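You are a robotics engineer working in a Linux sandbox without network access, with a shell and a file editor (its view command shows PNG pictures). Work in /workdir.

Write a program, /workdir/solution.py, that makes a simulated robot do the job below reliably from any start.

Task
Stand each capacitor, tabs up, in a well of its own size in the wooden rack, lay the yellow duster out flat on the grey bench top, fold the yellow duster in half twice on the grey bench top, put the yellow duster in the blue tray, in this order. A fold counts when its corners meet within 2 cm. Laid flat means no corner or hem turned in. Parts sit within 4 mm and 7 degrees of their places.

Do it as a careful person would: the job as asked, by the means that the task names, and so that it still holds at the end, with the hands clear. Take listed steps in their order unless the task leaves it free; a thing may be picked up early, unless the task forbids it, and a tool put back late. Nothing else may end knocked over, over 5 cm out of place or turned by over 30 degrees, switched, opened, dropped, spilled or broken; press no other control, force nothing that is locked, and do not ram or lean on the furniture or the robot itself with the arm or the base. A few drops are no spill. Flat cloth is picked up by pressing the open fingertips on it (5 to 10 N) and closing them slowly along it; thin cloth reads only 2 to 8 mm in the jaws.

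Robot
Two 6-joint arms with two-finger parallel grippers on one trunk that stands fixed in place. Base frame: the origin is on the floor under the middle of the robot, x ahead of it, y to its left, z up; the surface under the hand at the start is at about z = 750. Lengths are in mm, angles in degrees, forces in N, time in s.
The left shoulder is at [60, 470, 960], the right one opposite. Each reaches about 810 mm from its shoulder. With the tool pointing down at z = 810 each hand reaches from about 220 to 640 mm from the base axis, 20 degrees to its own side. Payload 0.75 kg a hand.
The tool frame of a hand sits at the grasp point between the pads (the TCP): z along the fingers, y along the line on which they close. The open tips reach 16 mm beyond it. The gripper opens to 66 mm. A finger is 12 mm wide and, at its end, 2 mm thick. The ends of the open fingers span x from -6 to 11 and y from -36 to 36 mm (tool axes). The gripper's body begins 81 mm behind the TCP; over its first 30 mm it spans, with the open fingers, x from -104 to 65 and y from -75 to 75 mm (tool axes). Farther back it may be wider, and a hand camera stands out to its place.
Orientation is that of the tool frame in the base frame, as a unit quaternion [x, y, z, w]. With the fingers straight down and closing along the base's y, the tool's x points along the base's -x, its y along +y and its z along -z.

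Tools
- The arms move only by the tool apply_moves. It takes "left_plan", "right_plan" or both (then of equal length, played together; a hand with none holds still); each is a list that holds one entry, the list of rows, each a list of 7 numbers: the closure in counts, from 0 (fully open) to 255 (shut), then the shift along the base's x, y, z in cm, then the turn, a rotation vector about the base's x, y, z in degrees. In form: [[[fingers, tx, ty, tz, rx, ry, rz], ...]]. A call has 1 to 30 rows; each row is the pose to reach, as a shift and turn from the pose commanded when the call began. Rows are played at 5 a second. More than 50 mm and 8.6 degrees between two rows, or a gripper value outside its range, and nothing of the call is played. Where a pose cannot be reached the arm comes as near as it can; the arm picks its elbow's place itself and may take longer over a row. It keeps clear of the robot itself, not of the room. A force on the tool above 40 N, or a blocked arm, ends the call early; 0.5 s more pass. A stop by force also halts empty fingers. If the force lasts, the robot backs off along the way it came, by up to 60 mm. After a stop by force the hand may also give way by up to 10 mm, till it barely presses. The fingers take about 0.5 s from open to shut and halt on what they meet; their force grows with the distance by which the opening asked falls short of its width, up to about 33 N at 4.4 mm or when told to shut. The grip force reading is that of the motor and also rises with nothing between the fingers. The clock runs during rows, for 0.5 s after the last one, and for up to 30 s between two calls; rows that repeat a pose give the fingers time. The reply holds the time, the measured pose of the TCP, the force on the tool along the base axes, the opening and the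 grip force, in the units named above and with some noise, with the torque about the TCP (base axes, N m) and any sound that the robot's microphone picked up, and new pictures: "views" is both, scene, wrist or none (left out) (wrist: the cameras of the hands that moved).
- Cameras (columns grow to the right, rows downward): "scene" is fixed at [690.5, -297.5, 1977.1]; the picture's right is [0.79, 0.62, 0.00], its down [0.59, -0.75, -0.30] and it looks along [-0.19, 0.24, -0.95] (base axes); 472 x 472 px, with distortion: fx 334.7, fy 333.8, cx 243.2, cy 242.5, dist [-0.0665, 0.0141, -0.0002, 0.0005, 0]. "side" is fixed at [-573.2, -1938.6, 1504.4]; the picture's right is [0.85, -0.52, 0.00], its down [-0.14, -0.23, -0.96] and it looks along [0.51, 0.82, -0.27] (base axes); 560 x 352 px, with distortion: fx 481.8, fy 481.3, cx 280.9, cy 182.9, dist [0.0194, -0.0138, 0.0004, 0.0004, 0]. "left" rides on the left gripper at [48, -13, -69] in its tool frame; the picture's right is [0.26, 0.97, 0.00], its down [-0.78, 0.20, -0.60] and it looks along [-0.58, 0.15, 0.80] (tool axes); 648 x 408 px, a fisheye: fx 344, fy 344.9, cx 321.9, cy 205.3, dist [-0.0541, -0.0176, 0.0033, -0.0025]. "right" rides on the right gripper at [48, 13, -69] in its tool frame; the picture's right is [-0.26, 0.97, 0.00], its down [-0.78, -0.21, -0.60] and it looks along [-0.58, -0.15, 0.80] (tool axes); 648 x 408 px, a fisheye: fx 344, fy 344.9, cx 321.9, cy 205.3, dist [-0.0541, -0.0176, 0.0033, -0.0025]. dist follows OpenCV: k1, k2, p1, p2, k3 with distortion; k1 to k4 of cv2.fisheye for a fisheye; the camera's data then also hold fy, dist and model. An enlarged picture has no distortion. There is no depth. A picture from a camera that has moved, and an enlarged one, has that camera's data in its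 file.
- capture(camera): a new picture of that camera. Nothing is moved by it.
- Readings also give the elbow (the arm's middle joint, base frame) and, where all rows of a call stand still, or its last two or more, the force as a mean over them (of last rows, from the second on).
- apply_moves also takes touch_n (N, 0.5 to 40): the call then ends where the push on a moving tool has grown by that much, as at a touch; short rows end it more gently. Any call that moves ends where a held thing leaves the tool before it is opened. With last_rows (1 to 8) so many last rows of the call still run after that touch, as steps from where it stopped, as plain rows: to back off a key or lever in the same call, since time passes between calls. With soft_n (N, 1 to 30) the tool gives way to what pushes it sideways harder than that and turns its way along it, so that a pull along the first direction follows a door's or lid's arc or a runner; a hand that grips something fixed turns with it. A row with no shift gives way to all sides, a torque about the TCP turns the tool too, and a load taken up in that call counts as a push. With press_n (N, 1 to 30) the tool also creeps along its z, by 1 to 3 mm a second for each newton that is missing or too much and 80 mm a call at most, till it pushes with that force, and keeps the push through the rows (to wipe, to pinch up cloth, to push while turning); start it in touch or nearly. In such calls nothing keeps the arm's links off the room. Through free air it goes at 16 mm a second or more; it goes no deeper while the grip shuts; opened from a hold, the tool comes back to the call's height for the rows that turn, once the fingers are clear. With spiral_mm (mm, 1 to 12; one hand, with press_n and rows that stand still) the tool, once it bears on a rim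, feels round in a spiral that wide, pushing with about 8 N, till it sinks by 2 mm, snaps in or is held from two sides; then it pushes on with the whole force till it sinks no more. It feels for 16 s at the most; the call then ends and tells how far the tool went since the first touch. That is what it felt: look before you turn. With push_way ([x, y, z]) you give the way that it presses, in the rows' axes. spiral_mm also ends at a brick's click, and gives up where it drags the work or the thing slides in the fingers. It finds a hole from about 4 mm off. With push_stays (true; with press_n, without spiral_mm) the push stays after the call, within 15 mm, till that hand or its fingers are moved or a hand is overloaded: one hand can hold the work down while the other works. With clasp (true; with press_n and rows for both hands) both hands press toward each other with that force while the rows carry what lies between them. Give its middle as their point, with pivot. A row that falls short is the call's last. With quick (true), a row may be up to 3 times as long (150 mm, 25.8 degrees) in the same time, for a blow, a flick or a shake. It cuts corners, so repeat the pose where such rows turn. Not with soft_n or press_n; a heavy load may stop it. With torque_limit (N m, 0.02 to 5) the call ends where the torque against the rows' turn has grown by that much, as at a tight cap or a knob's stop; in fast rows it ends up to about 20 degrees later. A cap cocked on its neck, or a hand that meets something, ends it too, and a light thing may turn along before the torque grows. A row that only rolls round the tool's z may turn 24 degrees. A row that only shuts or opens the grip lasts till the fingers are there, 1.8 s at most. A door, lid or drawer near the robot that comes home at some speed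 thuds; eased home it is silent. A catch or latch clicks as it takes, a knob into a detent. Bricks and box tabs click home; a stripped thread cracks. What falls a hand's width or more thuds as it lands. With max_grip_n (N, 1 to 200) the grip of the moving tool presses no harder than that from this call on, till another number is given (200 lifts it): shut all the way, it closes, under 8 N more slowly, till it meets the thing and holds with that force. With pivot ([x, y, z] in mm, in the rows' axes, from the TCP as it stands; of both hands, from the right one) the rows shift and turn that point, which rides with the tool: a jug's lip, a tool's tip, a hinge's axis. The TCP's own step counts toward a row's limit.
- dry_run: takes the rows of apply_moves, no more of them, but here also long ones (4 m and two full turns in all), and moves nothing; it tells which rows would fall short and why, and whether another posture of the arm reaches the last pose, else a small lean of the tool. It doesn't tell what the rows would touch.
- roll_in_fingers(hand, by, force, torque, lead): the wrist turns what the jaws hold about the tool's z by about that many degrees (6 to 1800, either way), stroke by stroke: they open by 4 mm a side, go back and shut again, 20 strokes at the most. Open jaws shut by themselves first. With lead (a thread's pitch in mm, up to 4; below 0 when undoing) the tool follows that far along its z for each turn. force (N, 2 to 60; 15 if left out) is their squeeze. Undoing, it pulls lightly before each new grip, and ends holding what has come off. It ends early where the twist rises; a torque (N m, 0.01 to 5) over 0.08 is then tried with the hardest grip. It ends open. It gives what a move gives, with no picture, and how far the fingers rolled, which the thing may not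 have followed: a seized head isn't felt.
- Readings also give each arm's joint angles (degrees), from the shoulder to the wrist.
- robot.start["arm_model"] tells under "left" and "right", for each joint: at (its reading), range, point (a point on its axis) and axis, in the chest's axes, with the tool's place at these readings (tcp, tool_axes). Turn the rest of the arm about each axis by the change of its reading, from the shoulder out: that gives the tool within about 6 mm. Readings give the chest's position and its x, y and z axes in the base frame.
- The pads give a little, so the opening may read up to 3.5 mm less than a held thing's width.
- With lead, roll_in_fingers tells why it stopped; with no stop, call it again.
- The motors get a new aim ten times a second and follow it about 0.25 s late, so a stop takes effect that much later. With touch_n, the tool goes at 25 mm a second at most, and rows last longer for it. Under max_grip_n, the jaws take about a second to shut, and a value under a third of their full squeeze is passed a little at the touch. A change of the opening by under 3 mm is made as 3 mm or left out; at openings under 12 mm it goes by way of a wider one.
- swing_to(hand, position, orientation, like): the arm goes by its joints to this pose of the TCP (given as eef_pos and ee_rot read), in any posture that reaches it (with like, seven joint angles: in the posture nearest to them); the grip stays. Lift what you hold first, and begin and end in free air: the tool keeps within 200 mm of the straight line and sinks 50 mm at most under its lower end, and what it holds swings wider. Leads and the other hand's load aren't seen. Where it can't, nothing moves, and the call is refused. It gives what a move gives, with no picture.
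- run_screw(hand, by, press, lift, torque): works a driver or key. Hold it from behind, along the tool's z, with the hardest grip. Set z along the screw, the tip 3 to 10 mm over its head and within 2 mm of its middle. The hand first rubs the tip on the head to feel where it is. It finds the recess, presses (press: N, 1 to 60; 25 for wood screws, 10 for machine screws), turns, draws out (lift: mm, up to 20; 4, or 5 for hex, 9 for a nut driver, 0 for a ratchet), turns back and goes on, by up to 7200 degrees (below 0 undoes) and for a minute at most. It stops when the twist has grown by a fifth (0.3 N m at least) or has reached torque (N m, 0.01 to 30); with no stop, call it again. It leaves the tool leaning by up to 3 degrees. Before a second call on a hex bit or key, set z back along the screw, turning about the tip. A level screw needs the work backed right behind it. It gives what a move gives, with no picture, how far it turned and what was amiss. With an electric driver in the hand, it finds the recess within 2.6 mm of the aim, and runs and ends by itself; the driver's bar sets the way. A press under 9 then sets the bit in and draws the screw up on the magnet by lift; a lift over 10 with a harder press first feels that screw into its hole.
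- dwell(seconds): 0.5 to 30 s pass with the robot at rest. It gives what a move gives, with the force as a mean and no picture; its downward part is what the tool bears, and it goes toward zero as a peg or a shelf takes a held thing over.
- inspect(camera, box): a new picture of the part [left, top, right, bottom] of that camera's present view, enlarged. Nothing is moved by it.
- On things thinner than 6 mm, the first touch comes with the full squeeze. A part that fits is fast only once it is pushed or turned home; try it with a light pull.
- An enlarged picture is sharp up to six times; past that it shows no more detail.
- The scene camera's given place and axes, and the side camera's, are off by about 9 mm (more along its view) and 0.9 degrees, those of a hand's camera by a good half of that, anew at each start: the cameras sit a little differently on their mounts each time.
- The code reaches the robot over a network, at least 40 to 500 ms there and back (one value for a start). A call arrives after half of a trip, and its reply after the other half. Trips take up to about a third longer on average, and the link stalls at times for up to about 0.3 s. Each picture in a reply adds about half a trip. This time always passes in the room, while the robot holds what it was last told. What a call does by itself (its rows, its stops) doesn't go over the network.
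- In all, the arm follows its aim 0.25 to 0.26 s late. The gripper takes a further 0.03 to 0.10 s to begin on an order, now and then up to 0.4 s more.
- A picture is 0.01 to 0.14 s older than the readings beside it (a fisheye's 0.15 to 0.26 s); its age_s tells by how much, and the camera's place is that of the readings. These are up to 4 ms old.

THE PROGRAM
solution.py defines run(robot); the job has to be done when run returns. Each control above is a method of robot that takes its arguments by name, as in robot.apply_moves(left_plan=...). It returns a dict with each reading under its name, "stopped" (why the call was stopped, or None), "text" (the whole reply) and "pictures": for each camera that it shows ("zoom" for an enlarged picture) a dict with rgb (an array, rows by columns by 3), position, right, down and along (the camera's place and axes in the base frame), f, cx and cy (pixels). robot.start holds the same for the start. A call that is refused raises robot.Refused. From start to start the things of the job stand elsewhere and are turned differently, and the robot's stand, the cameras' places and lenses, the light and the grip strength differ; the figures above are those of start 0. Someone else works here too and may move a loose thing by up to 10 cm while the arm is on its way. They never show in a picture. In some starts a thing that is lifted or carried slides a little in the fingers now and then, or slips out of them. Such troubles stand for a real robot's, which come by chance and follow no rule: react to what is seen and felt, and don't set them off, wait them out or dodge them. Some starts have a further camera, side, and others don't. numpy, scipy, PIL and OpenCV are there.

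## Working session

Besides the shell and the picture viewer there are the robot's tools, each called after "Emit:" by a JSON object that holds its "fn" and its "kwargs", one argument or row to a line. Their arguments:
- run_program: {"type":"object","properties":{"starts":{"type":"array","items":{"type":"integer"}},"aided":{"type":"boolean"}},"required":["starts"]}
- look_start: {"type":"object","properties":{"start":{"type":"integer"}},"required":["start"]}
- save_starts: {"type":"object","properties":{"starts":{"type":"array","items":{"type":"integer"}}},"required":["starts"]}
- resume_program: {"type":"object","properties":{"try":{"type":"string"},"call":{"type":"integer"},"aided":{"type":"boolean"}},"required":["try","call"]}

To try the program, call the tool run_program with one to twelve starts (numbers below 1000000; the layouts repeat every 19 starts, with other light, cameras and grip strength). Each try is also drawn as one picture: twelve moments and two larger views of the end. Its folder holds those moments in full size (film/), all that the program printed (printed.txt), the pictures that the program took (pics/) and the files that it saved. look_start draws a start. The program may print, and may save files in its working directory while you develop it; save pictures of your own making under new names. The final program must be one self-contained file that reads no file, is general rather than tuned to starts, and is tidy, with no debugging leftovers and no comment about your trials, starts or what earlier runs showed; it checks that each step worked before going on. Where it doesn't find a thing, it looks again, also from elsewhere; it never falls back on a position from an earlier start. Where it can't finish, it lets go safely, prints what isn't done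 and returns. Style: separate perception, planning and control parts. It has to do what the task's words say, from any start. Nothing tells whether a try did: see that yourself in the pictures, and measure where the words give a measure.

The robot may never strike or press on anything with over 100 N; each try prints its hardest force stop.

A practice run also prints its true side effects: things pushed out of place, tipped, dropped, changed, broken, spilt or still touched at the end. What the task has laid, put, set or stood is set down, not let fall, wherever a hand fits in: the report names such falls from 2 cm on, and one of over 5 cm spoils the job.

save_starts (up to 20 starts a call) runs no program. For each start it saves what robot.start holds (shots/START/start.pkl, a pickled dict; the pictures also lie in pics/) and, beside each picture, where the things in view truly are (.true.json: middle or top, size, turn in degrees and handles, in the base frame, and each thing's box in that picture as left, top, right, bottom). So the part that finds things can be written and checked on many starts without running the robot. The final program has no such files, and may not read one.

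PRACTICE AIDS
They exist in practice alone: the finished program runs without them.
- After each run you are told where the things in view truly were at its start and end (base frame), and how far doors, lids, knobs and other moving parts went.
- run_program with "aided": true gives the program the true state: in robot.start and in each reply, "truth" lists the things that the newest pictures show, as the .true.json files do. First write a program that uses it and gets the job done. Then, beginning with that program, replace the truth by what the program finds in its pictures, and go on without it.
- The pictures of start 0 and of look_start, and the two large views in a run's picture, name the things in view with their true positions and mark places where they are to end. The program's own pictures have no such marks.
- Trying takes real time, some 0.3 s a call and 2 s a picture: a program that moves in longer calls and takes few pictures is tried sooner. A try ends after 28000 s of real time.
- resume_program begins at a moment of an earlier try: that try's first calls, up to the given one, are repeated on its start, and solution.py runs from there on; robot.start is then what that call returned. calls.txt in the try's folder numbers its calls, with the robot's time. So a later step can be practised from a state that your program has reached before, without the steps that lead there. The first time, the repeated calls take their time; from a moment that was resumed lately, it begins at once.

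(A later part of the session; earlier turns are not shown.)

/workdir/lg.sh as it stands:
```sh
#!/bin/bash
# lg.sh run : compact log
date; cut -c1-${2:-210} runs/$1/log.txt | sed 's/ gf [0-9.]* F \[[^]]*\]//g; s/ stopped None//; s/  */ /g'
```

View /workdir/v/a.png

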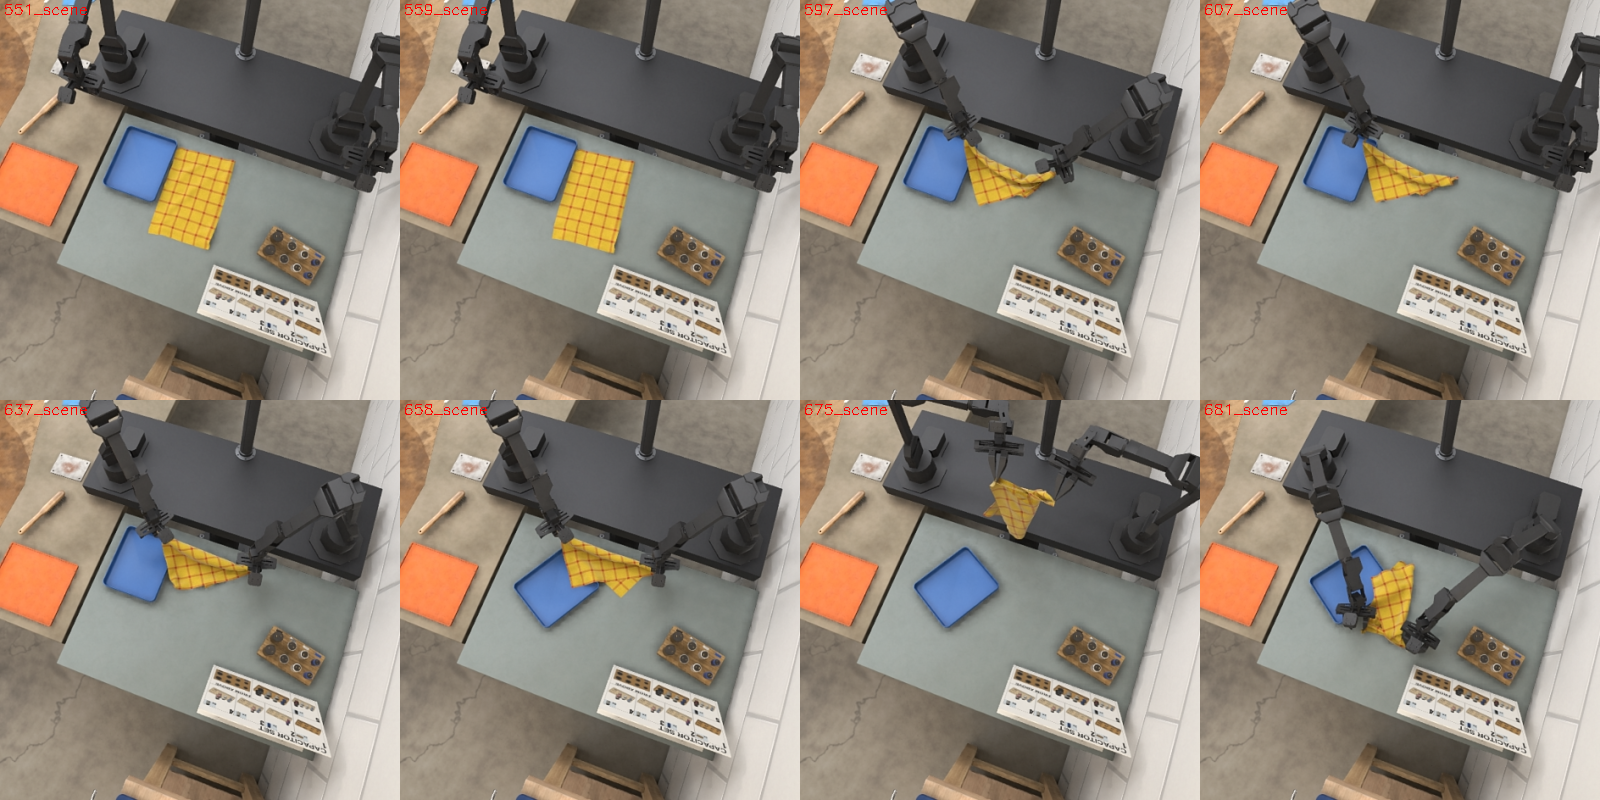

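```bash
cd /workdir; ./lg.sh 121_start34 190 | sed -n '/STATE racked/,$p' | head -32; for n in 256 259 261; do cat runs/121_start34/pics/${n}_right.json | cut -c1-200; echo; done; for n in 648 650 652; do cat runs/121_start37/pics/${n}_right.json | cut -c1-200; echo; done; cat src/gb_duster_plans.py | sed -n 1,215p
```

```text
STATE racked call 207 t 306.2 real 411
 put_down call 207 t 306.2 L[257, 500, 1025] 65.9 R[278, -440, 1004] 65.9
 follow_furniture call 209 t 313.5 ([453, -248], [535, 407])
 look_at_duster call 210 t 313.5 area 29.3 frame [270, 173] [403, 163]/0.35/0 truth [[522, 89, 751], [573, 36, 763], [303, 76, 752], [404, 164, 751]] spread 274
 lies_flat call 210 t 313.5 False
 far_corner_touches call 210 t 313.5 None
 first_touch call 210 t 313.5 left [393, 126] yaw 10 lean 5
 pinch_up call 217 t 332.4 L[396, 125, 763] 2.2 R[279, -441, 1002] 65.9
 hang_up call 220 t 345.5 L[394, 42, 1379] 1.9 R[329, -105, 952] 65.9
 lowest_tip call 226 t 351.2 [358, -5, 1002] truth [355, -7, 988]
 lowest_grip call 226 t 351.2 (8, [360, -2, 1021], 129)
 take_lowest_corner call 229 t 357.5 L[395, 42, 1379] 1.9 R[345, 13, 1020] 1.9
 hold_level call 230 t 361.8 L[398, 222, 1098] 1.9 R[396, -115, 1099] 1.9
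 hang_up call 234 t 373.0 L[331, 142, 949] 65.6 R[396, -4, 1375] 1.9
 lowest_tip call 240 t 378.7 [393, 77, 977] truth [389, 64, 971]
 lowest_grip call 240 t 378.7 (1, [399, 77, 996], 62)
 lowest_tip call 251 t 396.9 [426, 47, 986] truth [431, 50, 973]
 lowest_grip call 251 t 396.9 (28, [418, 46, 1005], 84)
 take_lowest_corner call 254 t 402.9 L[421, 24, 1001] 1.9 R[394, -6, 1378] 1.9
 hold_level call 255 t 407.0 L[397, 229, 1099] 1.9 R[396, -125, 1095] 1.9
 hang_up call 259 t 419.7 L[397, 40, 1376] 1.6 R[333, -105, 948] 65.6
 lowest_tip call 265 t 425.4 [350, -24, 948] truth [346, -21, 947]
 lowest_grip call 265 t 425.4 (32, [358, -18, 967], 134)
 take_lowest_corner call 268 t 430.9 L[396, 41, 1378] 1.6 R[342, -2, 963] 1.9
 hold_level call 269 t 435.3 L[476, 248, 1058] 1.6 R[477, -143, 1059] 1.9
 look_at_duster call 274 t 440.6 area 43.1 frame [214, 316] [510, -55]/0.94/1 [473, 128]/0.47/0 truth [[511, -55, 755], [285, -173, 841], [474, 129, 759], [275, 240, 787]] spread 417
 apex_touch call 274 t 440.6 left [476, -61] yaw -57 lean 32
 release call 276 t 444.0 
 drift [ 5. -6. 0.] cost 0.013
 aim call 279 t 450.2 (True, ['left [481, -67] yaw -57 lean 32'])
 pinch_up call 285 t 461.0 L[484, -71, 768] 2.6 R[288, -168, 825] 1.6
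 pinch_apex call 285 t 461.0 ('left', 'keeper', None)
{"position": [277.5, -181.7, 908.2], "right": [-0.8732, 0.4032, 0.2736], "down": [-0.0258, -0.599, 0.8004], "along": [0.4866, 0.6918, 0.5334], "f": 344.0, "cx": 321.9, "cy": 205.3, "fy": 344.9, "dist"

{"position": [399.3, -206.7, 911.1], "right": [-0.9578, -0.0692, 0.2791], "down": [0.2703, -0.5477, 0.7918], "along": [0.0982, 0.8339, 0.5432], "f": 344.0, "cx": 321.9, "cy": 205.3, "fy": 344.9, "dist

{"position": [510.2, -176.0, 908.3], "right": [-0.8193, -0.4991, 0.2823], "down": [0.4953, -0.3679, 0.787], "along": [-0.2889, 0.7846, 0.5486], "f": 344.0, "cx": 321.9, "cy": 205.3, "fy": 344.9, "dist

{"position": [290.0, -188.2, 911.3], "right": [-0.8416, 0.4482, 0.3015], "down": [-0.0509, -0.6214, 0.7818], "along": [0.5378, 0.6426, 0.5458], "f": 344.0, "cx": 321.9, "cy": 205.3, "fy": 344.9, "dist

{"position": [408.8, -210.7, 914.6], "right": [-0.9567, -0.0304, 0.2897], "down": [0.251, -0.5911, 0.7666], "along": [0.1479, 0.806, 0.5732], "f": 344.0, "cx": 321.9, "cy": 205.3, "fy": 344.9, "dist":

{"position": [518.0, -179.6, 916.6], "right": [-0.8316, -0.4875, 0.266], "down": [0.4919, -0.4243, 0.7602], "along": [-0.2577, 0.7631, 0.5927], "f": 344.0, "cx": 321.9, "cy": 205.3, "fy": 344.9, "dist



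# ======================================================================================================
# Planning: handling the duster
# ======================================================================================================

PLEAT_OPENING, PLEAT_TAIL, PLEAT_DEPTH = 44.0, 10.0, 13.0   # of a pinch at a corner: its width, and its distance from the edges
EDGE_SPAN = DUSTER_SIZE[1] - 2 * (PLEAT_TAIL + PLEAT_OPENING) + 6   # between two such pinches on a short edge
OVER_TRAY_Z = BENCH_Z + TRAY_SIZE[2] + 45    # a corner that is held this high does not catch on the tray


def tip_pose(point, axes):
    return make_pose(np.asarray(point, float) - axes @ TIP, axes)


def tilted_axes(yaw, lean, tilt):
    """Axes of a hand whose fingers are swung to its left by `tilt` degrees."""
    return turn(np.radians(tilt) * heading(np.radians(yaw))) @ tool_axes(yaw, lean)


def degrees_of(vector):
    return float(np.degrees(bearing(vector)))


def hands_gap(first, second, opening=20.0):
    """How near two hands come to each other."""
    points = hand_points(opening)
    return cKDTree(carry(first, points)).query(carry(second, points))[0].min()


def within_reach(model, point, axes):
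    """The pose with the fingertips at `point` that is tilted outward from these axes as little as the arm needs, or None."""
    outward = unit(at_height(point - model.chain.shoulder, 0.0))
    for tilt in np.radians(np.arange(0, 76, 3)):
        pose = tip_pose(point, turn(tilt * np.cross(outward, UP)) @ axes)
        if ease_of(model, pose) > 8:
            return pose
    return None


def carrying_pose(room, arm, point, yaw, lean, tilt=0.0):
    """A pose with the fingertips at `point` or, if something is in the way there, above it."""
    axes = tilted_axes(yaw, lean, tilt)
    for rise in np.arange(0.0, 160.0, 4.0):
        pose = within_reach(arm.model, point + rise * UP, axes)
        if pose is not None and room.clearance(pose, 10.0) > 5:
            return pose
    raise Trouble(f'the {arm.side} hand does not get to {np.round(point)}')


def finely(stops, spacing=45.0):
    """Rows of numbers that begin with a point, with more put in so that the points are `spacing` apart at most."""
    stops = np.array(stops, float)
    rows = [stops[:1]]
    for first, second in zip(stops, stops[1:]):
        rows.append(np.linspace(first, second, int(np.linalg.norm((second - first)[..., :3], axis=-1).max() / spacing) + 2)[1:])
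    return np.concatenate(rows)


def single_route(room, arm, stops):
    """Poses through stops of x, y, z of the fingertips, yaw, lean and perhaps tilt."""
    return [carrying_pose(room, arm, stop[:3], *stop[3:]) for stop in finely(stops)]


def pair_routes(room, arms, stops):
    """Routes for two hands through stops that each hold x, y, z, yaw, lean and perhaps tilt for both; the hands lean apart as needed."""
    routes = {arm: [] for arm in arms}
    for stop in finely(stops):
        across = np.cross(UP, unit(at_height(stop[1, :3] - stop[0, :3], 0.0)))
        for spread in np.radians(np.arange(0, 41, 4)):
            poses = [carrying_pose(room, arm, each[:3], *each[3:]) for arm, each in zip(arms, stop)]
            poses = [within_reach(arm.model, carry(pose, TIP), turn(way * spread * across) @ pose[:3, :3])
                     for arm, pose, way in zip(arms, poses, (-1, 1))]
            if all(pose is not None for pose in poses) and hands_gap(*poses) > 16:
                break
        else:
            raise Trouble('the hands would meet')
        for arm, pose in zip(arms, poses):
            routes[arm].append(pose)
    return routes


def abreast(x, y, z, lean, yaw=0.0):
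    """A stop for the left and the right hand that hold a short edge across `yaw`."""
    left = EDGE_SPAN / 2 * heading(np.radians(yaw + 90))
    return [np.r_[(x, y, z) + way * left, yaw - 12 * way, lean] for way in (1, -1)]


def joint_route(arm, start, end, count=10):
    """Poses from one near the present pose to another, along which the joints turn evenly."""
    joints = [arm.model.joints_for(start, arm.joints), arm.model.joints_for(end)]
    if joints[0] is None or joints[1] is None:
        raise Trouble(f'the {arm.side} arm does not reach {np.round(end[:3, 3])}')
    return [arm.model.tool(each) for each in np.linspace(*joints, count + 1)[1:]]


@dataclass(eq=False)
class Touch:
    """How a hand comes down on the duster; its fingers close across `yaw`, and it slides by `slide` while it presses."""
    arm: object
    point: np.ndarray
    yaw: float
    lean: float = 0.0
    opening: float = PLEAT_OPENING
    slide: np.ndarray = field(default_factory=lambda: np.zeros(3))
    level: float = CLOTH_Z
    tilt: float = 0.0

    @property
    def way(self):
        return heading(np.radians(self.yaw))

    @property
    def left(self):
        return np.cross(UP, self.way)

    def pose(self, height=0.0, share=0.0):
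        axes = tilted_axes(self.yaw, self.lean, self.tilt)
        lower_edge = TIP + (5 * np.clip(self.lean / 10, -1, 1), 0, 0)
        return make_pose(at_height(self.point + share * self.slide, self.level + height) - axes @ lower_edge, axes)

    def hover(self):
        pose = self.pose(20) @ make_pose((0, 0, -40))
        return within_reach(self.arm.model, carry(pose, TIP), pose[:3, :3])

    def possible(self, room, ease):
        return (all(ease_of(self.arm.model, self.pose(15, share)) > ease for share in (0, 1))
                and all(room.clearance(self.pose(0, share), self.opening) > 3 for share in (0, 0.7))
                and self.hover() is not None and room.clearance(self.hover(), self.opening) > 3)


def fitted(room, touch, play=0.0, least=-40.0):
    """The possible touch that is most like this one in its lean and, within `play` degrees, in its yaw; or None."""
    if room.in_tray(touch.point):
        room, touch = room.with_open_tray(), replace(touch, level=CLOTH_Z + TRAY_FLOOR_Z - BENCH_Z)
    ways = itertools.product(np.arange(-play, play + 1, 8.0), np.arange(-84.0, 85.0, 3.0), (9.0, 3.0))
    for yaw, lean, ease in sorted(ways, key=lambda way: abs(way[0]) + abs(way[1]) - 2 * way[2]):
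        changed = replace(touch, yaw=touch.yaw + yaw, lean=touch.lean + lean)
        if least <= changed.lean < 45 and changed.possible(room, ease):
            return changed
    return None


def corner_touch(arm, point, along, inward):
    """A pinch at the corner `point` that closes `along` one edge, with the hand facing out over that edge."""
    middle = point + along * (PLEAT_TAIL + PLEAT_OPENING / 2) + inward * PLEAT_DEPTH
    return Touch(arm, middle, degrees_of(-inward), 20.0)


def square_to(along, toward):
    """The level direction at right angles to `along` that points to the side of `toward`."""
    across = np.cross(UP, along)
    return across * np.sign(across @ toward)


def outward_touch(room, arms, corner, side):
    """A pinch at a corner that closes along one of its sides and faces out over it, by the hand of that end; or None."""
    along = corner.sides[side]
    inward = square_to(along, corner.inward)
    arm = arms[0] if np.cross(along, inward)[2] < 0 else arms[1]
    return fitted(room, corner_touch(arm, corner.point, along, inward), 24, least=-10.0)


def any_touch(room, arms, point, opening, yaws=()):
    """A pinch at a point by whichever hand gets there best, with one of these yaws if any are given; or None."""
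    touches = []
    for arm in arms:
        natural = degrees_of(point - arm.model.chain.shoulder)
        for yaw in yaws or natural + np.array([0, 40, -40, 90, -90]):
            touch = fitted(room, Touch(arm, point, yaw, 5.0, opening))
            if touch is not None:
                touches.append((abs(touch.lean) + 0.15 * abs(np.degrees(wrapped(np.radians(yaw - natural)))), touch))
    return min(touches, key=lambda each: each[0], default=(0, None))[1]


def lane(room):
    """The near end and the middle line of the strip between the tray and the rack on which the duster is handled."""
    right = carry(room.tray, box_corners(TRAY_SIZE))[:, 1].max()
    left = carry(room.rack, box_corners(RACK_SIZE))[:, 1].min()
    near = max(room.front + 4, STAND_FRONT + 76)
    return near, min(right + DUSTER_SIZE[1] / 2 + 18, (right + left) / 2)


LOWEST_LEVEL_Z = 925.0                       # a level hand at this height has its camera above the capacitors
HANGING_YAWS = (70.0, 32.0, 78.0, 45.0)      # of the hand that holds the duster up, in degrees inward
ANCHOR_YAW = 10.0                            # in degrees outward: a hand that holds on like this leaves room for the other one
LEVEL_YAWS = (95.0, 122.0, 66.0)             # of the hand that takes its lowest corner


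def hanging_pose(room, arm, yaw):
    """Where a hand holds the duster high enough for the other one to take its lowest corner."""
    return tip_pose((395.0, lane(room)[1] + 25 * (arm.sign - 0.6), 1380.0), tool_axes(-yaw * arm.sign, 85))


def level_hand(arm, point, distance=0.0, yaw=LEVEL_YAWS[0]):
    """A hand that points across the bench from its own side, at a point so far ahead of its TCP."""
    return make_pose(at_height(point, max(point[2], LOWEST_LEVEL_Z)), tool_axes(-yaw * arm.sign, 88)) @ make_pose((0, 0, -distance))


def workable(room, arm, *poses):
    return all(ease_of(arm.model, pose) > 4 and room.clearance(pose) > 4 for pose in poses)


def side_views(room, arm, point):
    """Poses from which a level hand sees `point` from different sides."""
    poses = []
    for yaw in sorted(LEVEL_YAWS):
        ways = itertools.product(np.linspace(yaw, LEVEL_YAWS[0], 6), (175, 150))
        poses += [next((pose for pose in (level_hand(arm, point, far, way) for way, far in ways) if workable(room, arm, pose)), None)]
    poses = [pose for pose in poses if pose is not None]
    if len(poses) < 2:
        raise Trouble(f'the {arm.side} hand cannot look round the hanging duster')
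    return poses
```

```bash
cd /workdir; for s in 27 29 35 31 20 32; do echo "=== $s"; ./lg.sh 121_start$s 175 | sed -n '/STATE racked/,$p' | grep -E "STATE racked|pinch_apex|# |lies_|Laying|Taking|TROUBLE|near_width|far_corner|grip_ridge|flatten" | grep -vE "# shut|# fold_|# draw|# pinch_up" | sed 's/ call [0-9]*//; s/ top $//' | cut -c1-150; done
```

```text
=== 27
STATE racked t 422.6 real 561
 lies_flat t 431.5 False
 far_corner_touches t 431.5 None
 pinch_apex t 521.4 ('left', 'keeper', None)
 pinch_apex t 604.4 ('left', 'keeper', 'left')
 pinch_apex t 671.4 ('right', 'keeper', 'left')
 # hang x [186, 188, 214, 221] y [174, -117, -60, 143] z [769, 775, 1156, 1146] spread 454 2.9 2.6
 # laid x [255, 275, 660, 650] y [165, -129, -106, 177] z [751, 755, 751, 751] spread 488 43.8 43.8
 lies_flat t 721.5 True
 lies_flat t 723.7 True
 lies_halved t 761.4 True
 near_width 303.0
 near_width 276.0
 grip_ridge t 797.9 L[480, 38, 764] 3.2 R[318, 49, 765] 3.2
 # QUARTERED x [294, 289, 288, 300] y [97, 65, 73, 104] z [754, 751, 751, 751] spread 41 29.9 29.9
 lies_quartered t 819.2 True
 lies_quartered t 845.7 True
 # END x [302, 303, 302, 308] y [-182, -186, -184, -174] z [761, 755, 757, 758] spread 13 29.9 30.4
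=== 29
STATE racked t 307.8 real 430
 lies_flat t 315.5 False
 far_corner_touches t 315.5 None
 pinch_apex t 413.8 ('left', 'keeper', None)
 pinch_apex t 477.9 ('right', 'keeper', 'left')
 # hang x [217, 227, 255, 205] y [127, -71, -83, 200] z [1151, 1142, 765, 788] spread 446 1.9 1.4
 # laid x [663, 658, 262, 286] y [175, -112, -98, 199] z [751, 751, 751, 751] spread 485 43.5 44.3
 lies_flat t 524.6 True
 lies_flat t 526.3 True
 lies_halved t 566.9 True
 near_width 300.0
 near_width 275.0
 grip_ridge t 603.8 L[469, 37, 765] 3.0 R[305, 28, 765] 4.8
 # QUARTERED x [302, 299, 292, 299] y [113, 111, 99, 107] z [754, 751, 751, 754] spread 17 29.8 30.6
 lies_quartered t 623.7 True
 lies_quartered t 647.8 True
 # END x [305, 301, 296, 303] y [-179, -178, -185, -182] z [759, 755, 755, 759] spread 12 29.8 29.6
=== 35
STATE racked t 273.5 real 363
 lies_flat t 280.9 False
 far_corner_touches t 280.9 None
 pinch_apex t 353.0 ('right', 'keeper', None)
 pinch_apex t 410.0 ('left', 'keeper', 'right')
 # hang x [226, 200, 220, 222] y [-115, 148, 146, -66] z [842, 781, 1140, 1151] spread 428 2.4 2.2
 # laid x [329, 265, 648, 655] y [-127, 150, 185, -70] z [754, 752, 751, 778] spread 450 44.4 44.4
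 lies_flat t 456.4 False
 far_corner_touches t 456.4 None
 pinch_apex t 534.7 ('right', 'keeper', None)
 pinch_apex t 593.3 ('left', 'keeper', 'right')
 # hang x [211, 175, 218, 228] y [-48, 224, 134, -65] z [763, 808, 1146, 1148] spread 449 2.4 1.9
 # laid x [270, 272, 650, 660] y [-98, 196, 184, -98] z [758, 751, 751, 751] spread 486 44.4 43.7
 lies_flat t 640.3 False
 far_corner_touches t 640.3 ['left [641, 159] yaw 14 lean 41', 'right [651, -75] yaw 22 lean 44']
 # hang x [177, 207, 218, 214] y [-109, 177, 135, -72] z [786, 785, 1154, 1140] spread 444 2.4 2.4
 # laid x [271, 274, 651, 657] y [-113, 182, 175, -110] z [756, 752, 751, 751] spread 481 44.4 44.2
 lies_flat t 709.1 True
 lies_flat t 710.7 True
 lies_halved t 749.6 True
 near_width 300.0
 near_width 276.0
 grip_ridge t 781.6 L[476, 52, 806] 30.2 R[302, 35, 806] 30.2
 near_width 266.0
 near_width 266.0
 near_width 299.0
 flatten_ridge t 803.7 
 lies_halved t 805.3 True
 near_width 299.0
 near_width 273.0
 grip_ridge t 840.0 L[472, 45, 764] 3.4 R[301, 30, 766] 3.6
 # QUARTERED x [293, 297, 302, 297] y [107, 116, 119, 120] z [751, 756, 754, 753] spread 15 30.0 30.0
 lies_quartered t 859.2 True
 lies_quartered t 882.8 True
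 # END x [298, 301, 304, 299] y [-174, -173, -171, -168] z [755, 760, 758, 757] spread 7 30.0 30.2
=== 31
STATE racked t 341.5 real 478
 lies_flat t 348.9 False
 far_corner_touches t 348.9 None
 pinch_apex t 435.8 ('left', 'keeper', None)
 hold_level TROUBLE the duster is not in the fingers t 470.9
Taking the duster up anew: the duster is not in the fingers.
 lies_flat t 489.4 False
 far_corner_touches t 489.4 None
 pinch_apex t 564.7 ('right', 'keeper', None)
 pinch_apex t 622.9 ('left', 'keeper', 'right')
 # hang x [222, 226, 223, 191] y [132, -71, -89, 197] z [1152, 1138, 761, 779] spread 449 2.0 1.4
 # laid x [646, 646, 257, 254] y [177, -110, -122, 176] z [751, 756, 751, 751] spread 491 43.5 44.2
 lies_flat t 668.8 True
 lies_flat t 670.6 True
 lies_halved t 710.5 True
 near_width 303.0
 near_width 277.0
 grip_ridge t 746.9 L[475, 35, 765] 3.1 R[308, 28, 766] 3.4
 # QUARTERED x [302, 299, 293, 297] y [107, 104, 93, 99] z [755, 754, 751, 756] spread 17 29.6 30.3
 lies_quartered t 766.2 True
 lies_quartered t 791.7 True
 # END x [344, 342, 339, 344] y [-180, -181, -186, -186] z [760, 759, 755, 761] spread 9 29.6 30.3
=== 20
STATE racked t 368.4 real 470
 lies_flat t 377.9 False
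 far_corner_touches t 377.9 None
 pinch_up TROUBLE the duster is not in the fingers t 394.3
Taking the duster up anew: the duster is not in the fingers.
 lies_flat t 398.6 False
 far_corner_touches t 398.6 None
 pinch_apex t 501.7 ('left', 'keeper', None)
 pinch_apex t 588.2 ('left', 'keeper', 'left')
 pinch_apex t 660.6 ('right', 'keeper', 'left')
 # hang x [227, 218, 181, 210] y [-65, -117, 42, 135] z [1143, 879, 902, 1142] spread 364 1.8 2.1
 # laid x [642, 351, 391, 646] y [-109, -134, 51, 154] z [751, 752, 752, 752] spread 412 44.1 44.4
 lies_flat t 715.9 False
 far_corner_touches t 715.9 None
 pinch_up TROUBLE the left arm does not reach [502. -93. 772.] t 785.8
 pinch_up TROUBLE the left arm does not reach [502. -93. 772.] t 802.2
 pinch_apex t 810.8 (None, 'keeper', None)
 pinch_apex t 884.6 ('left', 'keeper', None)
 pinch_apex t 956.7 ('right', 'keeper', 'left')
 # hang x [218, 214, 204, 192] y [137, -86, -113, 182] z [1125, 1126, 792, 798] spread 424 1.8 2.1
 # laid x [643, 641, 267, 265] y [172, -114, -121, 176] z [752, 752, 751, 751] spread 477 44.1 44.4
 lies_flat t 1012.6 True
 lies_flat t 1015.5 True
 lies_halved t 1061.2 True
 near_width 301.0
 near_width 276.0
 grip_ridge t 1097.8 L[476, 36, 764] 2.8 R[307, 32, 766] 3.1
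 # QUARTERED x [291, 289, 286, 288] y [105, 100, 95, 103] z [754, 753, 751, 755] spread 12 29.7 30.1
 lies_quartered t 1121.0 True
 lies_quartered t 1151.8 True
 # END x [369, 367, 363, 368] y [-177, -182, -185, -179] z [759, 758, 755, 760] spread 11 29.7 30.1
=== 32
STATE racked t 331.5 real 469
 lies_flat t 339.2 False
 far_corner_touches t 339.2 None
 pinch_apex t 466.1 ('right', 'keeper', None)
 hold_level TROUBLE the duster is not in the fingers t 510.0
Taking the duster up anew: the duster is not in the fingers.
 lies_flat t 532.3 False
 far_corner_touches t 532.3 None
 pinch_apex t 622.8 ('left', 'keeper', None)
 pinch_apex t 687.6 ('right', 'keeper', 'left')
 # hang x [183, 193, 226, 229] y [133, -149, -72, 127] z [752, 788, 1145, 1139] spread 448 1.5 2.2
 # laid x [243, 265, 648, 607] y [156, -140, -116, 121] z [751, 751, 751, 751] spread 488 44.4 43.7
 lies_flat t 735.3 False
 far_corner_touches t 735.3 None
 pinch_apex t 810.5 ('left', 'keeper', None)
 pinch_apex t 869.2 ('right', 'keeper', 'left')
 # hang x [201, 192, 218, 218] y [149, -137, -61, 138] z [777, 799, 1154, 1144] spread 442 1.9 2.2
 # laid x [245, 261, 650, 638] y [165, -132, -109, 178] z [753, 751, 751, 751] spread 489 43.7 44.0
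 lies_flat t 915.9 True
 lies_flat t 917.7 True
 lies_halved t 957.0 True
 near_width 296.0
 near_width 279.0
 near_width 273.0
 grip_ridge t 1012.6 L[468, 42, 764] 3.3 R[302, 31, 763] 4.1
 # QUARTERED x [286, 289, 291, 292] y [101, 95, 98, 107] z [761, 751, 752, 755] spread 13 30.3 29.6
 lies_quartered t 1032.0 True
 lies_quartered t 1062.3 True
 # END x [335, 354, 356, 356] y [-217, -184, -180, -177] z [764, 757, 758, 766] spread 45 30.3 29.6
```

```bash
cd /workdir; for s in 30 36 23; do echo "=== $s"; ./lg.sh 121_start$s 175 | sed -n '/STATE racked/,$p' | grep -E "STATE racked|pinch_apex|# |lies_|Laying|Taking|TROUBLE|near_width|far_corner|grip_ridge|flatten" | grep -vE "# shut|# fold_|# draw|# pinch_up" | sed 's/ call [0-9]*//; s/ top $//' | cut -c1-150; done; grep -n "stopped\|force" runs/121_start36/calls.txt | head
```

```text
=== 30
STATE racked t 312.8 real 408
 lies_flat t 320.9 False
 far_corner_touches t 320.9 None
 pinch_apex t 414.0 ('left', 'keeper', None)
 pinch_apex t 476.9 ('right', 'keeper', 'left')
 # hang x [211, 221, 195, 223] y [128, -71, -117, 160] z [1149, 1143, 777, 798] spread 446 2.5 2.1
 # laid x [666, 652, 257, 275] y [174, -115, -100, 197] z [751, 753, 751, 751] spread 492 43.9 44.4
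 lies_flat t 525.8 True
 lies_flat t 528.0 True
 lies_halved t 570.1 False
 raise_ridge TROUBLE its outline is not as it should be t 570.1
Laying the duster out anew: its outline is not as it should be.
 lies_flat t 572.3 False
 far_corner_touches t 572.3 None
 pinch_apex t 692.1 (None, 'keeper', None)
 pinch_apex t 733.7 (None, 'keeper', None)
 pinch_apex t 777.1 (None, 'keeper', None)
 pinch_apex t 820.4 (None, 'keeper', None)
 pinch_apex t 864.5 (None, 'keeper', None)
Taking the duster up anew: the duster does not open out.
 lies_flat t 891.1 False
 far_corner_touches t 891.1 None
 pinch_apex t 1027.7 ('right', 'keeper', None)
 pinch_apex t 1106.4 ('left', 'keeper', 'right')
 # hang x [211, 199, 222, 194] y [122, -83, -105, 165] z [1155, 1112, 794, 797] spread 427 3.0 2.3
 # laid x [665, 611, 256, 274] y [156, -109, -107, 184] z [751, 753, 757, 751] spread 486 44.4 44.4
 lies_flat t 1155.5 False
 far_corner_touches t 1155.5 None
 # END x [451, 434, 409, 406] y [-30, -83, -4, 64] z [970, 1076, 1361, 1173] spread 394 66.0 2.3
=== 36
STATE racked t 326.6 real 442
 lies_flat t 333.8 False
 far_corner_touches t 333.8 None
 pinch_up TROUBLE the duster is not in the fingers t 348.6
Taking the duster up anew: the duster is not in the fingers.
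 lies_flat t 352.4 False
 far_corner_touches t 352.4 None
 pinch_apex t 447.7 ('left', 'keeper', None)
 pinch_apex TROUBLE stopped in row 16 (left hand): the force on the tool passed its limit at 40 N (the readings are from after the stop); the commande
Taking the duster up anew: stopped in row 16 (left hand): the force on the tool passed its limit at 40 N (the readings are from after the stop); the c
 lies_flat t 507.1 False
 far_corner_touches t 507.1 None
 pinch_apex t 590.0 ('left', 'keeper', None)
 pinch_apex t 654.8 ('right', 'keeper', 'left')
 # hang x [222, 225, 217, 211] y [135, -120, -58, 150] z [773, 807, 1150, 1144] spread 432 2.0 3.0
 # laid x [282, 277, 667, 648] y [169, -124, -104, 184] z [751, 758, 751, 751] spread 482 43.8 43.5
 lies_flat t 702.3 False
 far_corner_touches t 702.3 None
 pinch_up TROUBLE the right arm does not reach [ 465. 124. 768.] t 778.6
 pinch_apex t 786.0 (None, 'keeper', None)
 pinch_apex t 850.4 ('right', 'keeper', None)
 pinch_apex t 960.3 ('left', 'keeper', 'right')
 # hang x [261, 213, 224, 224] y [156, -105, -67, 139] z [763, 775, 1144, 1137] spread 443 2.0 2.5
 # laid x [362, 261, 650, 656] y [143, -87, -111, 182] z [751, 758, 752, 753] spread 478 44.5 43.8
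 lies_flat t 1007.8 False
 far_corner_touches t 1007.8 ['left [651, 155] yaw -13 lean 32', 'right [647, -76] yaw 19 lean 44']
 pinch_up TROUBLE the duster is not in the fingers t 1030.2
Taking the duster up anew: the duster is not in the fingers.
 lies_flat t 1051.0 False
 far_corner_touches t 1051.0 None
 pinch_apex t 1101.6 (None, 'keeper', None)
 pinch_apex t 1173.3 ('right', 'keeper', None)
 # END x [347, 413, 376, 397] y [15, 12, -14, 4] z [1158, 1372, 1009, 930] spread 442 65.5 2.0
=== 23
STATE racked t 335.6 real 445
 lies_flat t 344.6 False
 far_corner_touches t 344.6 None
 pinch_up TROUBLE the duster is not in the fingers t 363.5
Taking the duster up anew: the duster is not in the fingers.
 lies_flat t 368.0 False
 far_corner_touches t 368.0 None
 hang_up TROUBLE the right arm does not reach [ 343. -126. 948.] t 395.3
Taking the duster up anew: the right arm does not reach [ 343. -126. 948.].
 lies_flat t 411.2 False
 far_corner_touches t 411.2 None
 hang_up TROUBLE the right arm does not reach [ 341. -127. 949.] t 533.7
Taking the duster up anew: the right arm does not reach [ 341. -127. 949.].
 lies_flat t 552.0 False
 far_corner_touches t 552.0 None
 pinch_apex t 670.2 ('right', 'keeper', None)
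 pinch_apex t 740.4 ('left', 'keeper', 'right')
 # hang x [223, 204, 217, 228] y [157, -123, -62, 126] z [772, 792, 1153, 1142] spread 439 2.4 2.1
 # laid x [257, 265, 652, 652] y [180, -115, -109, 177] z [751, 751, 751, 751] spread 488 43.8 44.1
 lies_flat t 791.4 True
 lies_flat t 793.9 True
 lies_halved t 837.4 False
 raise_ridge TROUBLE its outline is not as it should be t 837.4
Laying the duster out anew: its outline is not as it should be.
 lies_flat t 839.9 False
 far_corner_touches t 839.9 None
 pinch_apex t 928.1 (None, 'keeper', None)
 pinch_apex t 999.0 (None, 'keeper', None)
 pinch_apex t 1088.8 (None, 'keeper', None)
 pinch_apex t 1160.2 (None, 'keeper', None)
Taking the duster up anew: the duster is not in the fingers.
 # END x [274, 468, 288, 488] y [236, 105, -173, -65] z [792, 754, 860, 768] spread 414 0.9 1.8
```

```bash
cd /workdir; ./lg.sh 121_start30 200 | sed -n '/t 525.8/,/t 891/p' | grep -vE "lowest_|release|hang_up" | cut -c1-200; cat src/m_folding.py
```

```text
 follow_furniture call 292 t 525.8 ([404, -248], [516, 440])
 look_at_duster call 293 t 525.8 area 117.6 frame [399, 299] [283, 194]/0.95/1 [661, -124]/0.93/1 [266, -102]/0.92/2 [674, 172]/0.89/1 truth [[674, 173, 751], [661, -123, 754], [267, -100, 751], [283
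 overhang call 293 t 525.8 -66
 lay_away call 293 t 525.8 L[260, 503, 1025] 39.8 R[274, -439, 1003] 40.5
 lies_flat call 293 t 525.8 True
STATE 02_lay_out_flat call 293 t 525.8 real 1127
 follow_furniture call 295 t 528.0 ([404, -248], [516, 440])
 look_at_duster call 296 t 528.0 area 117.6 frame [399, 299] [283, 194]/0.95/1 [661, -124]/0.93/1 [266, -102]/0.91/2 [674, 172]/0.89/1 truth [[674, 173, 751], [661, -123, 754], [267, -100, 751], [283
 lies_flat call 296 t 528.0 True
 first_fold_touches call 296 t 528.0 ['left [478, 172] yaw -93 lean 12', 'right [464, -99] yaw 87 lean 12']
 drift [ 1. 0. 0.] cost 0.002
 drift [-1. 1. 0.] cost 0.002
 aim call 299 t 534.2 (True, ['left [479, 172] yaw -93 lean 12', 'right [463, -98] yaw 87 lean 12'])
 gathered L[479, 167, 757] 2.3 R[466, -91, 756] 2.3
 pinch_up call 305 t 551.1 L[478, 166, 766] 2.3 R[464, -95, 765] 2.3
 # fold_away x [254, 276, 271, 255] y [176, -111, -125, 167] z [767, 771, 782, 773] spread 302 2.3 2.3 top 
 # fold_away x [301, 304, 309, 293] y [175, -122, -131, 166] z [754, 751, 751, 751] spread 306 2.3 2.3 top 
 releasing L[474, 160, 766] 2.3 R[474, -99, 768] 2.3
STATE 03_fold_away call 311 t 565.4 real 1234
 follow_furniture call 313 t 570.1 ([404, -248], [516, 440])
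 look_at_duster call 314 t 570.1 area 60.5 frame [201, 309] [492, 176]/0.82/0 [500, -116]/0.74/1 [306, -134]/0.73/3 truth [[301, 175, 754], [304, -122, 751], [309, -131, 751], [293, 166, 751]] spread
 lies_halved call 314 t 570.1 False
 raise_ridge TROUBLE its outline is not as it should be call 314 t 570.1
Laying the duster out anew: its outline is not as it should be.
 put_down call 314 t 570.1 L[258, 500, 1023] 30.4 R[279, -440, 1002] 30.4
 follow_furniture call 316 t 572.3 ([404, -248], [516, 440])
 look_at_duster call 317 t 572.3 area 60.5 frame [201, 309] [492, 176]/0.82/0 [500, -116]/0.74/1 [306, -134]/0.74/3 truth [[301, 175, 754], [304, -122, 751], [309, -131, 751], [293, 166, 751]] spread
 lies_flat call 317 t 572.3 False
 far_corner_touches call 317 t 572.3 None
 first_touch call 317 t 572.3 left [478, 141] yaw 3 lean 5
 pinch_up call 324 t 593.1 L[480, 140, 762] 2.3 R[278, -439, 1006] 30.4
 hold_level call 343 t 631.0 L[392, 188, 1098] 2.3 R[393, -82, 1100] 1.8
 hold_level call 357 t 660.0 L[475, 244, 1060] 1.4 R[474, -140, 1057] 1.8
 look_at_duster call 362 t 665.3 area 41.3 frame [197, 311] [518, -64]/0.93/3 [507, 106]/0.41/2 truth [[277, 223, 798], [504, 106, 760], [280, -175, 843], [513, -62, 764]] spread 401
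 apex_touch call 362 t 665.3 right [473, 113] yaw 56 lean 41
 drift None cost 0.088
 aim call 367 t 676.0 (False, ['right [473, 113] yaw 56 lean 41'])
 look_at_duster call 372 t 680.9 area 49.0 frame [220, 364] [524, -58]/0.94/3 [504, 107]/0.44/2 truth [[272, 209, 797], [502, 106, 760], [284, -193, 762], [518, -56, 764]] spread 404
 apex_touch call 372 t 680.9 right [471, 114] yaw 56 lean 38
 drift None cost 0.077
 aim call 374 t 687.3 (False, ['right [471, 114] yaw 56 lean 38'])
 pinch_apex call 375 t 692.1 (None, 'keeper', None)
 hold_level call 391 t 728.4 L[475, 244, 1059] 1.2 R[472, -141, 1061] 1.6
 look_at_duster call 396 t 733.7 area 14.6 frame [81, 284] truth [[281, 220, 801], [392, -14, 762], [273, -187, 836], [308, -101, 787]] spread 409
 apex_touch call 396 t 733.7 None
 pinch_apex call 396 t 733.7 (None, 'keeper', None)
 hold_level call 412 t 771.8 L[474, 243, 1058] 1.2 R[471, -139, 1059] 1.6
 look_at_duster call 417 t 777.1 area 21.2 frame [121, 292] truth [[282, 220, 801], [364, -9, 781], [275, -181, 812], [375, -106, 751]] spread 401
 apex_touch call 417 t 777.1 None
 pinch_apex call 417 t 777.1 (None, 'keeper', None)
 hold_level call 433 t 815.1 L[475, 244, 1059] 1.2 R[473, -139, 1059] 1.8
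 look_at_duster call 438 t 820.4 area 15.5 frame [86, 283] truth [[282, 217, 801], [369, -2, 787], [273, -185, 834], [358, -111, 751]] spread 403
 apex_touch call 438 t 820.4 None
 pinch_apex call 438 t 820.4 (None, 'keeper', None)
 hold_level call 454 t 859.1 L[473, 242, 1059] 1.2 R[473, -136, 1060] 1.6
 look_at_duster call 459 t 864.5 area 15.6 frame [93, 280] truth [[280, 215, 800], [367, -6, 779], [272, -189, 830], [353, -112, 751]] spread 405
 apex_touch call 459 t 864.5 None
 pinch_apex call 459 t 864.5 (None, 'keeper', None)
Taking the duster up anew: the duster does not open out.
 put_down call 468 t 887.4 L[301, 129, 818] 30.4 R[279, -439, 1005] 66.0
 follow_furniture call 470 t 891.1 ([404, -248], [516, 440])


# ======================================================================================================
# The job: folding the duster, and putting it away
# ======================================================================================================

FOLDED_Z = CLOTH_Z + 7.0
TWO_LAYERS = 2.85                            # the fingers stay at least this far apart on a ridge that holds both layers
RIDGE_SLACK = 25.0                           # the width that a ridge takes up: enough for steep flanks, too little to topple


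def aim_as_planned(rig, room, plan, lies_right):
    """Sees that the duster lies right and takes the hands over their places, anew if it is moved meanwhile."""
    for _ in range(4):
        footprint = look_afresh(rig, room)
        if not lies_right(footprint):
            raise Trouble('its outline is not as it should be')
        touches = plan(room, rig.arms, footprint)
        if aim(rig, touches, footprint):
            return touches, footprint
    raise Trouble('the hands do not see the duster where it should be')


def aim_inside_edge(rig, room, touch, inward, depth):
    """The touch, moved to this depth inside the edge that the hand's camera sees below it."""
    return moved_to(room, touch, edge_near(rig.look(touch.arm), touch.point, inward) + depth * inward)


def fold_away(rig, room):
    """Lifts the duster by the middles of its long edges, and lays the halves down together, away from the robot."""
    touches, _ = aim_as_planned(rig, room, first_fold_touches, lies_flat)
    rise, lay = first_fold_routes(room, touches)
    pinch_up(rig, touches, 9)
    carry_duster(rig, rise, 110)
    carry_duster(rig, lay, 110)
    release(rig, *rig.arms)


def raise_ridge(rig, room):
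    """Pushes a ridge up along the second fold's line, in short strokes so that the lower layer follows; gives the footprint."""
    touches, footprint = aim_as_planned(rig, room, second_fold_touches, lies_halved)
    width, wanted = footprint.near_width(), RIDGE_SLACK
    for _ in range(4):
        press_on(rig, touches, (8, 6))
        closing = min(wanted + 1, 23) * np.array([0.2, 0.4, 0.6, 0.8, 1, 1, 1])
        slide_along(rig, touches, [1] * len(closing), (8, 6), [touch.opening for touch in touches] - closing[:, None])
        lift_off(rig, *rig.arms)
        footprint = look_afresh(rig, room)
        wanted = RIDGE_SLACK - width + footprint.near_width()
        if wanted < 5:
            return footprint
        touches = second_fold_touches(room, rig.arms, footprint)
        aim(rig, touches, footprint)
    raise Trouble('its lower layer does not rise')


def grip_ridge(rig, room, footprint):
    """Shuts the fingers on both ends of the ridge, where its flanks are steepest; gives the grips, or None if they miss a layer."""
    crease, edge = ridge_touches(room, rig.arms, footprint)
    hover(rig, [crease, edge])
    touches = crease, aim_inside_edge(rig, room, edge, edge.way, 10.0)
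    rig.move({touch.arm: [touch.pose(30), touch.pose(11.5)] for touch in touches}, speed=60)
    rig.grip({edge.arm: 0.0}, 8)             # this end comes first, as a grip at the crease may draw it away
    if edge.arm.opening < TWO_LAYERS:
        return release(rig, *rig.arms)
    rig.grip({crease.arm: 0.0}, 8)
    return touches


def flatten_ridge(rig, room):
    for _ in range(3):
        footprint = look_afresh(rig, room)
        if footprint.near_width() > DUSTER_SIZE[1] - 3:
            return
        drag(rig, stretching_touches(room, rig.arms, footprint))


def fold_rightward(rig, room):
    """Lifts the halved duster by the line that halves it again, lays it down toward the tray, and draws its layers straight.

    Fingers that shut on two flat layers may take up only the upper one, so they shut on a ridge that runs through both.
    """
    for _ in range(4):
        touches = grip_ridge(rig, room, raise_ridge(rig, room))
        if touches is not None:
            rise, lay = second_fold_routes(room, touches)
            carry_duster(rig, {touch.arm: [touch.pose(25)] for touch in touches}, 30)
            carry_duster(rig, rise, 110)
            carry_duster(rig, lay, 100)
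            return release(rig, *rig.arms)
        flatten_ridge(rig, room)
    raise Trouble('the fingers miss its lower layer')


def draw_into_tray(rig, room):
    """Draws the folded duster into the tray; if it slips from the fingers on the way, it is gripped again."""
    arm, footprint = rig.right, look_afresh(rig, room, FOLDED_Z)
    if not lies_quartered(footprint):
        raise Trouble('its outline is not as it should be')
    for _ in range(4):
        try:
            touch = crease_touch(room, arm, footprint)
            hover(rig, [touch])
            touch = aim_inside_edge(rig, room, touch, touch.left, touch.opening / 2 - 4)
            route = tray_route(room, touch)
            pinch_up(rig, [touch], 4)
            carry_duster(rig, {arm: route}, 110)
            release(rig, arm)
        except Trouble as trouble:
            if holds_cloth(arm):
                raise
            print(f'Gripping the folded duster again: {trouble}.')
            release(rig, arm)
        footprint = look_afresh(rig, room, FOLDED_Z + TRAY_FLOOR_Z - BENCH_Z)
        if not lies_quartered(footprint, 10):
            raise Trouble('it has come unfolded')
        if room.in_tray(footprint.points, margin=4).all():
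            return
    raise Trouble('it does not come to lie in the tray')


def fold_and_stow(rig, room):
    """Lays the duster out, folds it twice and puts it in the tray; if it comes out wrong, all that is done anew."""
    for _ in range(6):
        lay_out_flat(rig, room)
        try:
            fold_away(rig, room)
            fold_rightward(rig, room)
            return draw_into_tray(rig, room)
        except Trouble as trouble:
            print(f'Laying the duster out anew: {trouble}.')
    raise Trouble('the duster does not fold neatly')
```

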